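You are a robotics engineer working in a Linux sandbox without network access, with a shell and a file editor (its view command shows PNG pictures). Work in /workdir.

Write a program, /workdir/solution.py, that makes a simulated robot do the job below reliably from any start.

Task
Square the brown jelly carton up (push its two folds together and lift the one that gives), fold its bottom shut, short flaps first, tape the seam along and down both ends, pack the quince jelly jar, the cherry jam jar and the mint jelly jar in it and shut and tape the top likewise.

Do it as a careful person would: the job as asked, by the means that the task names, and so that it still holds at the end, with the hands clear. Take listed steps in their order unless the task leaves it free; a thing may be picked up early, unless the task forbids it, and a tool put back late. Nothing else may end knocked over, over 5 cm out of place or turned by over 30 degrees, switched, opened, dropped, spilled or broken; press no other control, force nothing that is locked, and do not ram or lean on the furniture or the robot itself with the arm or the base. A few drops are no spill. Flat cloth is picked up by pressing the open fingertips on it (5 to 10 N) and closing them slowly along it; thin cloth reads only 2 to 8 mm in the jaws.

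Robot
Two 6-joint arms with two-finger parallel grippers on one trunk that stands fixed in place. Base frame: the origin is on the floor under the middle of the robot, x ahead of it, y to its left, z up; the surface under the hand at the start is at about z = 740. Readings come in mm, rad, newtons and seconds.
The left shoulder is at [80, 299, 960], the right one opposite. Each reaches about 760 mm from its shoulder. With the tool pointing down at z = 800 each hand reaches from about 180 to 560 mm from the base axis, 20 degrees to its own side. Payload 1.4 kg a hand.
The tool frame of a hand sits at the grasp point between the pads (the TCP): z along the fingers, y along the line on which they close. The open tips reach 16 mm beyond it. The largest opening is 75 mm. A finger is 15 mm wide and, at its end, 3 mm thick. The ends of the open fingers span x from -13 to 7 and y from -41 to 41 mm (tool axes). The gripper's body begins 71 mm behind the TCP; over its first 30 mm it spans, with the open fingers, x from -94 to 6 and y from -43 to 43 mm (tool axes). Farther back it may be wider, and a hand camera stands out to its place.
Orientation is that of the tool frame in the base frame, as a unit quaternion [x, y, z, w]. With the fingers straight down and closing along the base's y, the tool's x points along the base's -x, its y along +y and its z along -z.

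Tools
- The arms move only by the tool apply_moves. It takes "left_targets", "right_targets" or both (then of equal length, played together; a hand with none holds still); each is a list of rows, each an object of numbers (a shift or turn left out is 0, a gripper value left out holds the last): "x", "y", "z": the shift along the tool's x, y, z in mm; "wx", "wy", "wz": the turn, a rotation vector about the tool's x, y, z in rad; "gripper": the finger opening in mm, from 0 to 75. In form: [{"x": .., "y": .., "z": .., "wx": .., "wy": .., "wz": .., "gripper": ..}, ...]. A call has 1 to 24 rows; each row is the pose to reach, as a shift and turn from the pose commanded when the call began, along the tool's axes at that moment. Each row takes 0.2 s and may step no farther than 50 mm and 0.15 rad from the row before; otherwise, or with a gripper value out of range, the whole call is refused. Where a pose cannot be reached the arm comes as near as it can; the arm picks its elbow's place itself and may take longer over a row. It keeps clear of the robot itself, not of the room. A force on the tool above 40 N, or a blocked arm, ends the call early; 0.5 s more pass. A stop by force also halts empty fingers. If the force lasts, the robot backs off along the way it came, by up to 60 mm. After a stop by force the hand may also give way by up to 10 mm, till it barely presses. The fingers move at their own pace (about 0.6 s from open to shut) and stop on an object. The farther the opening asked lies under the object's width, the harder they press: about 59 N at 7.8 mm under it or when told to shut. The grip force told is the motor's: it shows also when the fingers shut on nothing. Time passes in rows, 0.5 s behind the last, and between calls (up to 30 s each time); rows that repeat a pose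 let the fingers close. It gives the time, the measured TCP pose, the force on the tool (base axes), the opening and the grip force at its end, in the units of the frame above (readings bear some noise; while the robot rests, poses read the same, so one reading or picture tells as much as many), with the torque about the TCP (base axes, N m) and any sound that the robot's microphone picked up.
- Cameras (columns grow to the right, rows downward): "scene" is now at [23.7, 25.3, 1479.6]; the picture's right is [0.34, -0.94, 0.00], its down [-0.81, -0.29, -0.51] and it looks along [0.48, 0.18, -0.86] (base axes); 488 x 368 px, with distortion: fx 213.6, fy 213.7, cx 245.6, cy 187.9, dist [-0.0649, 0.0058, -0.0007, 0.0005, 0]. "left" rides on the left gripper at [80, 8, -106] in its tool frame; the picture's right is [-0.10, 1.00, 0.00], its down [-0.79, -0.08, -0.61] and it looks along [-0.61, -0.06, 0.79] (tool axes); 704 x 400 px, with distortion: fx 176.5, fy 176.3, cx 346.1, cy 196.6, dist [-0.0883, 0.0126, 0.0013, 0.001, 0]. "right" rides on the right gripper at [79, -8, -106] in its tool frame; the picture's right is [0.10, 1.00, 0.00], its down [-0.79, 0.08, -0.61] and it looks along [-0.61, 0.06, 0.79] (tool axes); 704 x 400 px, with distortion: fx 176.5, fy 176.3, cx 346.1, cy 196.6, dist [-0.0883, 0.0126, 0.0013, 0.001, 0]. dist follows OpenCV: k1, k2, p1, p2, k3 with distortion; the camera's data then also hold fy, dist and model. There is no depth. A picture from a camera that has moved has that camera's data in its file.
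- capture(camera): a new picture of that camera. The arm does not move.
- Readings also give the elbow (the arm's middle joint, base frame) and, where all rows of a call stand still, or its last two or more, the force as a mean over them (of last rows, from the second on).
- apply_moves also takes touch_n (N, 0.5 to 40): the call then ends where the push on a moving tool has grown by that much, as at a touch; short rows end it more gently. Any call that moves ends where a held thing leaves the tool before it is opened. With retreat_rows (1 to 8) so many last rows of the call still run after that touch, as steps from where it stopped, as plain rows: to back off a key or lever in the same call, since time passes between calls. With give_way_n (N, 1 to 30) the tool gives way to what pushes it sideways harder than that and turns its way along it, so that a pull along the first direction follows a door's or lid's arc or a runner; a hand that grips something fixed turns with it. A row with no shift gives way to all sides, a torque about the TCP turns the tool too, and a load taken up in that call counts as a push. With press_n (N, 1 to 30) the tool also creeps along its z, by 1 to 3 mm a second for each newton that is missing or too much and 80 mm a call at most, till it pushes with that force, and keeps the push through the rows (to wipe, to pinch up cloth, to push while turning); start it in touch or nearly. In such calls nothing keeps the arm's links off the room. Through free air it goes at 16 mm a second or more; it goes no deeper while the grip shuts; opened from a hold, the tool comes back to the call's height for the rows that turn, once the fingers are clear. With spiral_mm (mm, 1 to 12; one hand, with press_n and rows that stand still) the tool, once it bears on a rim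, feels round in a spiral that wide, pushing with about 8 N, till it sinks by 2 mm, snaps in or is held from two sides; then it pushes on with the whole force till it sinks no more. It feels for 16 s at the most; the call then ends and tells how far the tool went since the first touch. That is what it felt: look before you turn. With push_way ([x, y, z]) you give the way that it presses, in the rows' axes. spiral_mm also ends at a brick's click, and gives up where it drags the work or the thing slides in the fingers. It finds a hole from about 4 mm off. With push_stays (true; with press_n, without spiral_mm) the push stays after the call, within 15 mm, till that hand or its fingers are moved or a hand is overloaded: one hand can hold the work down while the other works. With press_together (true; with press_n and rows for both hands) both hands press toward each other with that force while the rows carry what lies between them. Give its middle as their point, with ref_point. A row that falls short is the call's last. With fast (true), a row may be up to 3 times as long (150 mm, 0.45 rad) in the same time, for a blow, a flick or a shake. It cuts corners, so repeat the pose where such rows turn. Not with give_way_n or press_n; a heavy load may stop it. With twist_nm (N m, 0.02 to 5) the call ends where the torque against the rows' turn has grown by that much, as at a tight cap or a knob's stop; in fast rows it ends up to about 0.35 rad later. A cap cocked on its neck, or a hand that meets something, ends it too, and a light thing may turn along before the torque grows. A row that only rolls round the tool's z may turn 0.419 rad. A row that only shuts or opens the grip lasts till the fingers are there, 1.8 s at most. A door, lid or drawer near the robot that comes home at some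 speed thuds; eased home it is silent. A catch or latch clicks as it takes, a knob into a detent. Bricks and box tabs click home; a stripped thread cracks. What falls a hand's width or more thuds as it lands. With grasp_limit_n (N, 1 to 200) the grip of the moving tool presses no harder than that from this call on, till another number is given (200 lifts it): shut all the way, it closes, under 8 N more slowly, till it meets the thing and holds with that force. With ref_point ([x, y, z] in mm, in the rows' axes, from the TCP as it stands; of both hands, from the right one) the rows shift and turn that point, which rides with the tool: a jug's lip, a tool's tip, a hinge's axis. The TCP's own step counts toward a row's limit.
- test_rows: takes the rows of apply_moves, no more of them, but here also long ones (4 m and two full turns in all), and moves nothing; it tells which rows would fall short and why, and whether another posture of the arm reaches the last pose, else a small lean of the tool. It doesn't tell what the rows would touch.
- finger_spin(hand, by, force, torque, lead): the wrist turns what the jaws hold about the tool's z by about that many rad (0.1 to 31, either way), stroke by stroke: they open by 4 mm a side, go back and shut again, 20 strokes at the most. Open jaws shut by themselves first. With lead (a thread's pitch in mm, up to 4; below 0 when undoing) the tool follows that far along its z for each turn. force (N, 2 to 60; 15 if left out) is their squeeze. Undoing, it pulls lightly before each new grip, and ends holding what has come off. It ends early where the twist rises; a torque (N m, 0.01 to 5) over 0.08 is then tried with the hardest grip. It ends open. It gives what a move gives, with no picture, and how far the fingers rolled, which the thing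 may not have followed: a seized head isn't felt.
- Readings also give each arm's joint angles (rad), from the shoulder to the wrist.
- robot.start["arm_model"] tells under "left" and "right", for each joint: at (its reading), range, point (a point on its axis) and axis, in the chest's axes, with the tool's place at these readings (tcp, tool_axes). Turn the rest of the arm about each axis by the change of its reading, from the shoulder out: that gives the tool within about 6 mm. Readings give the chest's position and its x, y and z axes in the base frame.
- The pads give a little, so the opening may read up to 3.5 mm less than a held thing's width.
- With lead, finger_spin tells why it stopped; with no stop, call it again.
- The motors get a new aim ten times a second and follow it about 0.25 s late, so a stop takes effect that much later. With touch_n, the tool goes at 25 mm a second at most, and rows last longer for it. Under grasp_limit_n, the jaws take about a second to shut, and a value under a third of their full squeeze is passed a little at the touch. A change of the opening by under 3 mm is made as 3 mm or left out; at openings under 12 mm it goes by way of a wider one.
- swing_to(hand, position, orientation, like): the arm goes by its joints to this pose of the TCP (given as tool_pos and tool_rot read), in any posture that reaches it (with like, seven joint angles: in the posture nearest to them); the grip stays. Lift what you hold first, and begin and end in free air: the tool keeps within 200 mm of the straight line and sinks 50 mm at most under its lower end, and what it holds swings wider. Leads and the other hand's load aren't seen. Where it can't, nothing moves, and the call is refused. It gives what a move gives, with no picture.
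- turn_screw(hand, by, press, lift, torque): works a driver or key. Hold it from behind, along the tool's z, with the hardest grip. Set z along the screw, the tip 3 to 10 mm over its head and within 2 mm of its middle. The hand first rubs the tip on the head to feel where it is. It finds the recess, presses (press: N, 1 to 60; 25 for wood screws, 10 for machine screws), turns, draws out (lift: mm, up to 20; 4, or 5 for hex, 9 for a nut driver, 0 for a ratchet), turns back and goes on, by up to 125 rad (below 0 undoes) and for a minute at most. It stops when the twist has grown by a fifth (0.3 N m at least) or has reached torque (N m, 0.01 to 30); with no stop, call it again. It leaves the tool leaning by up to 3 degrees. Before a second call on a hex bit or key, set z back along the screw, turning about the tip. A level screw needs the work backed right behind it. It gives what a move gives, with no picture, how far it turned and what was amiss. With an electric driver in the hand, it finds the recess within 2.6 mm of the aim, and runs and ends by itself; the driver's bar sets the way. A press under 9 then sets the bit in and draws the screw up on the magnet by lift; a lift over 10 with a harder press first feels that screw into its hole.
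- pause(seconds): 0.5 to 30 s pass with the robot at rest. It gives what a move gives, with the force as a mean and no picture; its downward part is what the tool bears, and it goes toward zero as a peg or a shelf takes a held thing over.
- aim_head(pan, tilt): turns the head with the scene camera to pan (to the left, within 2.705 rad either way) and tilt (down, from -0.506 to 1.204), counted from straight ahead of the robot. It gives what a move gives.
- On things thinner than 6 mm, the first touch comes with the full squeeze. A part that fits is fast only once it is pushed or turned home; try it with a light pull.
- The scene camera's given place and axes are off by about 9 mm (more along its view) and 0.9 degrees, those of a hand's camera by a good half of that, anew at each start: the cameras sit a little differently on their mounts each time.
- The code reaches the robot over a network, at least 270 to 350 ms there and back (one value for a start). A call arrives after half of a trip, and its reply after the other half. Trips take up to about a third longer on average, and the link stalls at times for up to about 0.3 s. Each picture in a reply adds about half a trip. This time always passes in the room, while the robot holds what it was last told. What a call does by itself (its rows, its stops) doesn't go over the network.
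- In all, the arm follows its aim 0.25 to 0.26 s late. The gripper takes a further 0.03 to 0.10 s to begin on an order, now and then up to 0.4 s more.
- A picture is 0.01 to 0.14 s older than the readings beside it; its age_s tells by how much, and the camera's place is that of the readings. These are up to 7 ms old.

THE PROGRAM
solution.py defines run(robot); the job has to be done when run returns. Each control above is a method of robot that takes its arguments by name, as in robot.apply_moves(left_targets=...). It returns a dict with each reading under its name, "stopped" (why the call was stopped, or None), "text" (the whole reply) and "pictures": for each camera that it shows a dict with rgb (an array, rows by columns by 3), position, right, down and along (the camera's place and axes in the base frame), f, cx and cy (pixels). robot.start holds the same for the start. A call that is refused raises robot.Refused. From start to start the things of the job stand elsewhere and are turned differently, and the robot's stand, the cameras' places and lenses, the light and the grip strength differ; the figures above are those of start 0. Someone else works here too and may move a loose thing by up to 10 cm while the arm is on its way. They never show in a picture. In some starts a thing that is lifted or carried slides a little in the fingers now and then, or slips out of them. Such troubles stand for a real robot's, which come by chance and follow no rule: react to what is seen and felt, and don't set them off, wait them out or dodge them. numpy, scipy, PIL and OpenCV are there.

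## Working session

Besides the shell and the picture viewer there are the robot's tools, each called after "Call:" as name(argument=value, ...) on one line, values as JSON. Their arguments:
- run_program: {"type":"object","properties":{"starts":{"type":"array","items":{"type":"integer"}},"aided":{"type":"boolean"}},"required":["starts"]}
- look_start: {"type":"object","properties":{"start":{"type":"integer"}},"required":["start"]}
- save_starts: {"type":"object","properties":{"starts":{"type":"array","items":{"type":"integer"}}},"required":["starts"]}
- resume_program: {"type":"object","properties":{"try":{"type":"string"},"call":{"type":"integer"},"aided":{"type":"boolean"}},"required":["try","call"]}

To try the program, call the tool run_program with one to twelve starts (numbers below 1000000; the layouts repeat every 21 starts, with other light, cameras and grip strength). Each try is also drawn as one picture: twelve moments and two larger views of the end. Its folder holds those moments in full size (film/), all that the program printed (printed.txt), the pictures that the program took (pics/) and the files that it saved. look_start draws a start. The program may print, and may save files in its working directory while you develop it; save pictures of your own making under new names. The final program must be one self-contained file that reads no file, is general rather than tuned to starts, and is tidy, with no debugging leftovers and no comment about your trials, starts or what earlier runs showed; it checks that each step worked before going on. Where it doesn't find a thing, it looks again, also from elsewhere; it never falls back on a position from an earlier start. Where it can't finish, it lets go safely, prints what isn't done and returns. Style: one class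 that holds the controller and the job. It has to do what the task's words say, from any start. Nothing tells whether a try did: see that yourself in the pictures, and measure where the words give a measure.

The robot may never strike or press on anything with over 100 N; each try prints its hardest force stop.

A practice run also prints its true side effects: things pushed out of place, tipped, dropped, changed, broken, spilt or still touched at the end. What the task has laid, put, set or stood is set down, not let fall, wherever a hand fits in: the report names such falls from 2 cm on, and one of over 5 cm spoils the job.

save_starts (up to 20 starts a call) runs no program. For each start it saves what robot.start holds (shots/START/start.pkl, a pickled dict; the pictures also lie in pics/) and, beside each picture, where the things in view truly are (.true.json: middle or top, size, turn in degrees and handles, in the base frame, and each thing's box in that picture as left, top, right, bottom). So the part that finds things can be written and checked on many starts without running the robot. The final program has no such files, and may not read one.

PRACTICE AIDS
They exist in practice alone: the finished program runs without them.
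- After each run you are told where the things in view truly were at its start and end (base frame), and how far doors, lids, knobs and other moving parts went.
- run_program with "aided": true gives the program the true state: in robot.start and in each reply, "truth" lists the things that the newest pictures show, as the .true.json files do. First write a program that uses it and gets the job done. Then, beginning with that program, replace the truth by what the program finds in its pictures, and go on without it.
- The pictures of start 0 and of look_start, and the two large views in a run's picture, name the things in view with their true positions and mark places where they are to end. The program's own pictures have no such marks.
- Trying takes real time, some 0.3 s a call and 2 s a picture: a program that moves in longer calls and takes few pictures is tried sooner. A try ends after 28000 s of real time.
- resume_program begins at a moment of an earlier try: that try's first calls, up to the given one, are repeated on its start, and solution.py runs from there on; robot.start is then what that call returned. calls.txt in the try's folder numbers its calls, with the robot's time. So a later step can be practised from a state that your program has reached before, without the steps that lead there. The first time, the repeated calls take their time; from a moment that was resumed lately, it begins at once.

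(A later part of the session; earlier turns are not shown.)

View /workdir/tmp/m_a.png

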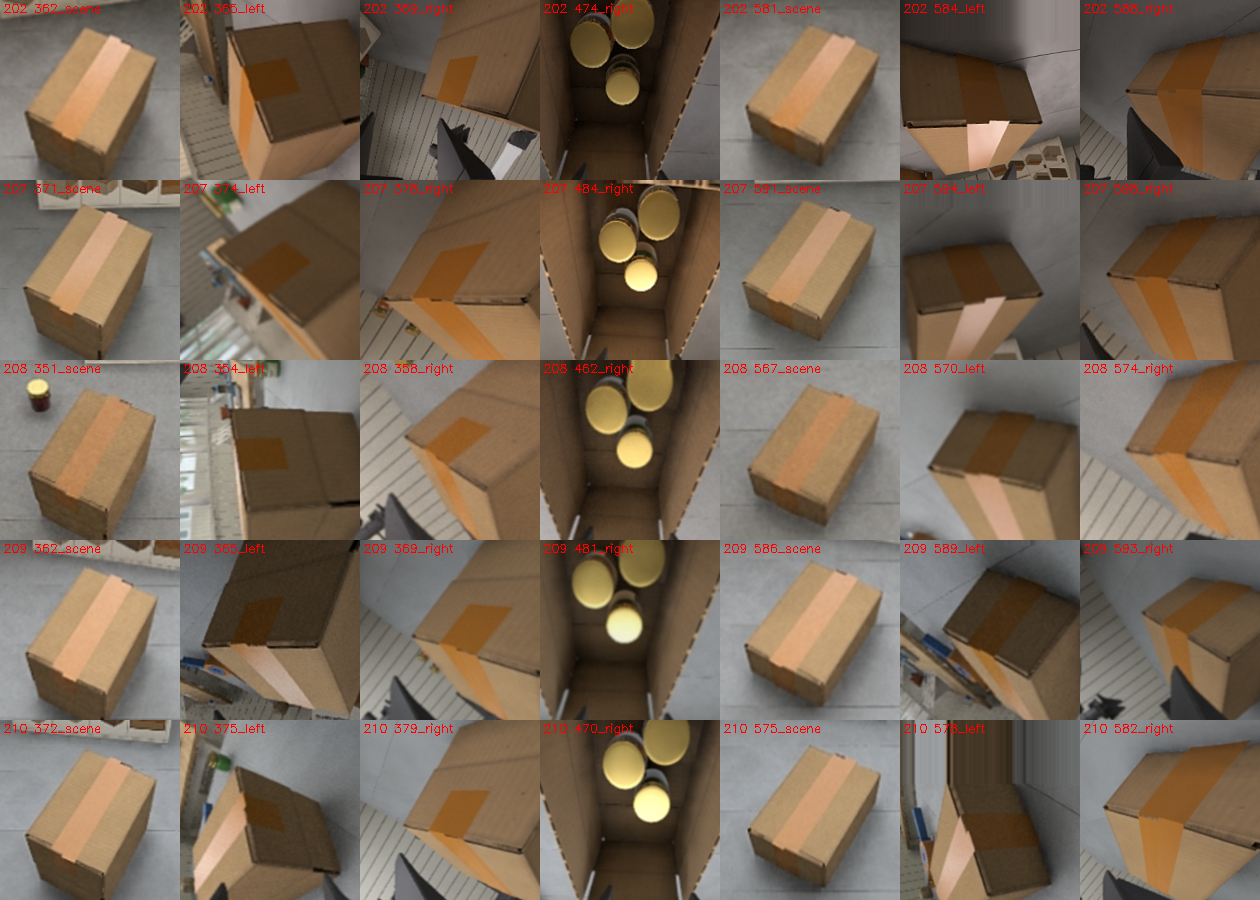

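View /workdir/tmp/m_b.png

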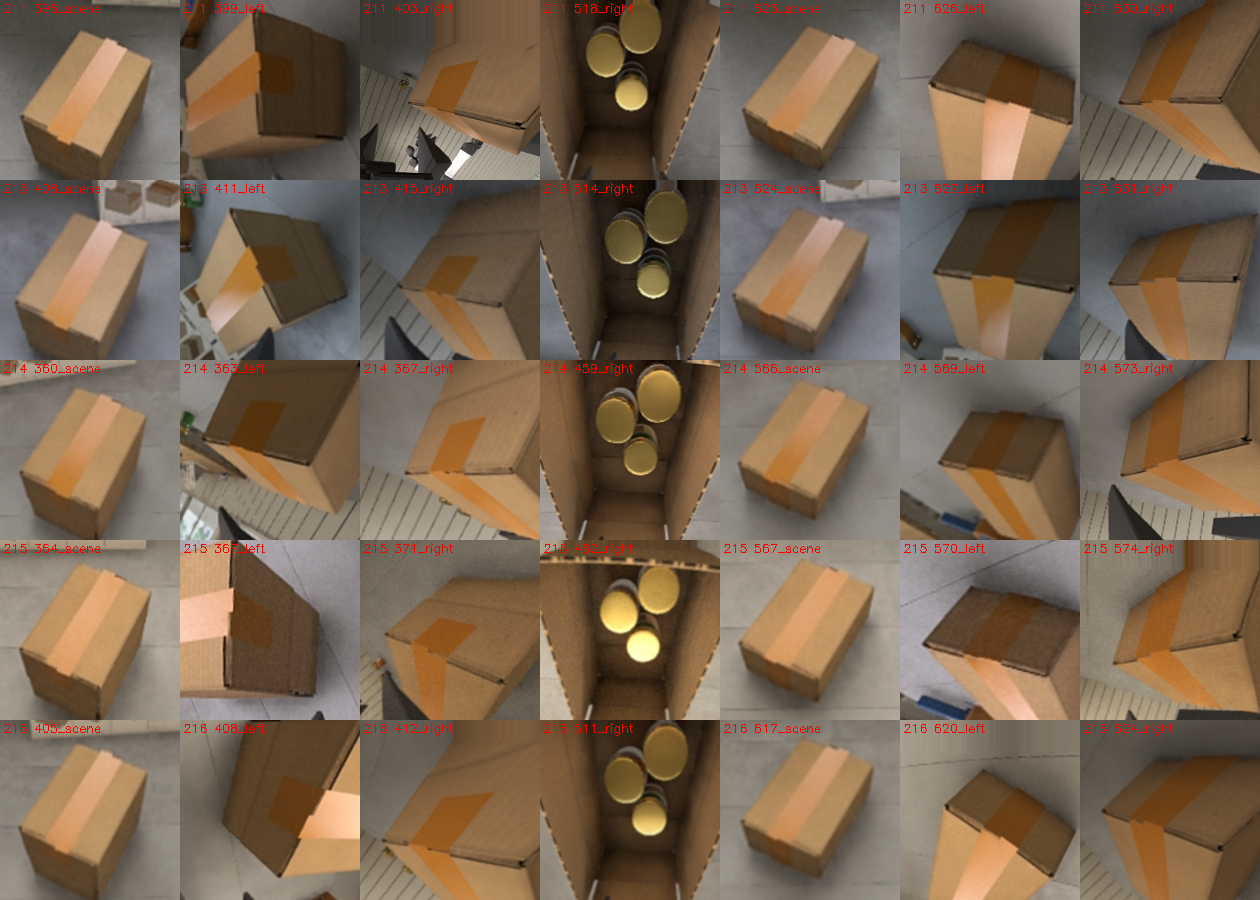

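View /workdir/runs/101_start212/film.png

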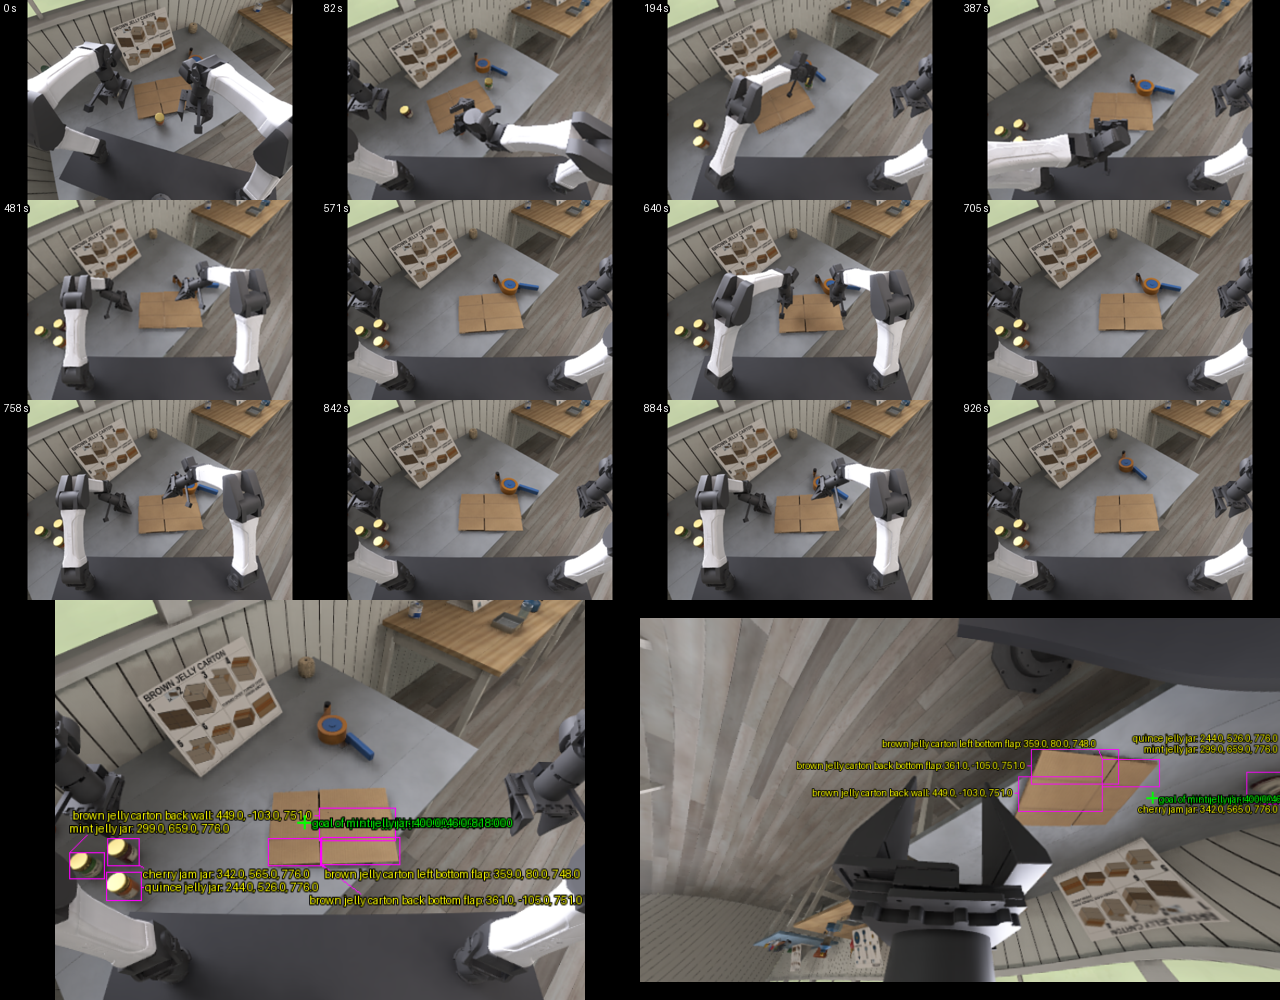

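```bash
cd /workdir && cmp solution.py runs/101_start216/solution.py && echo "identical to the tested file"; grep -c '^class ' solution.py; grep -n 'open(\|truth\|pickle\|imwrite' solution.py | grep -v pop_open
```

```text
identical to the tested file
1
```

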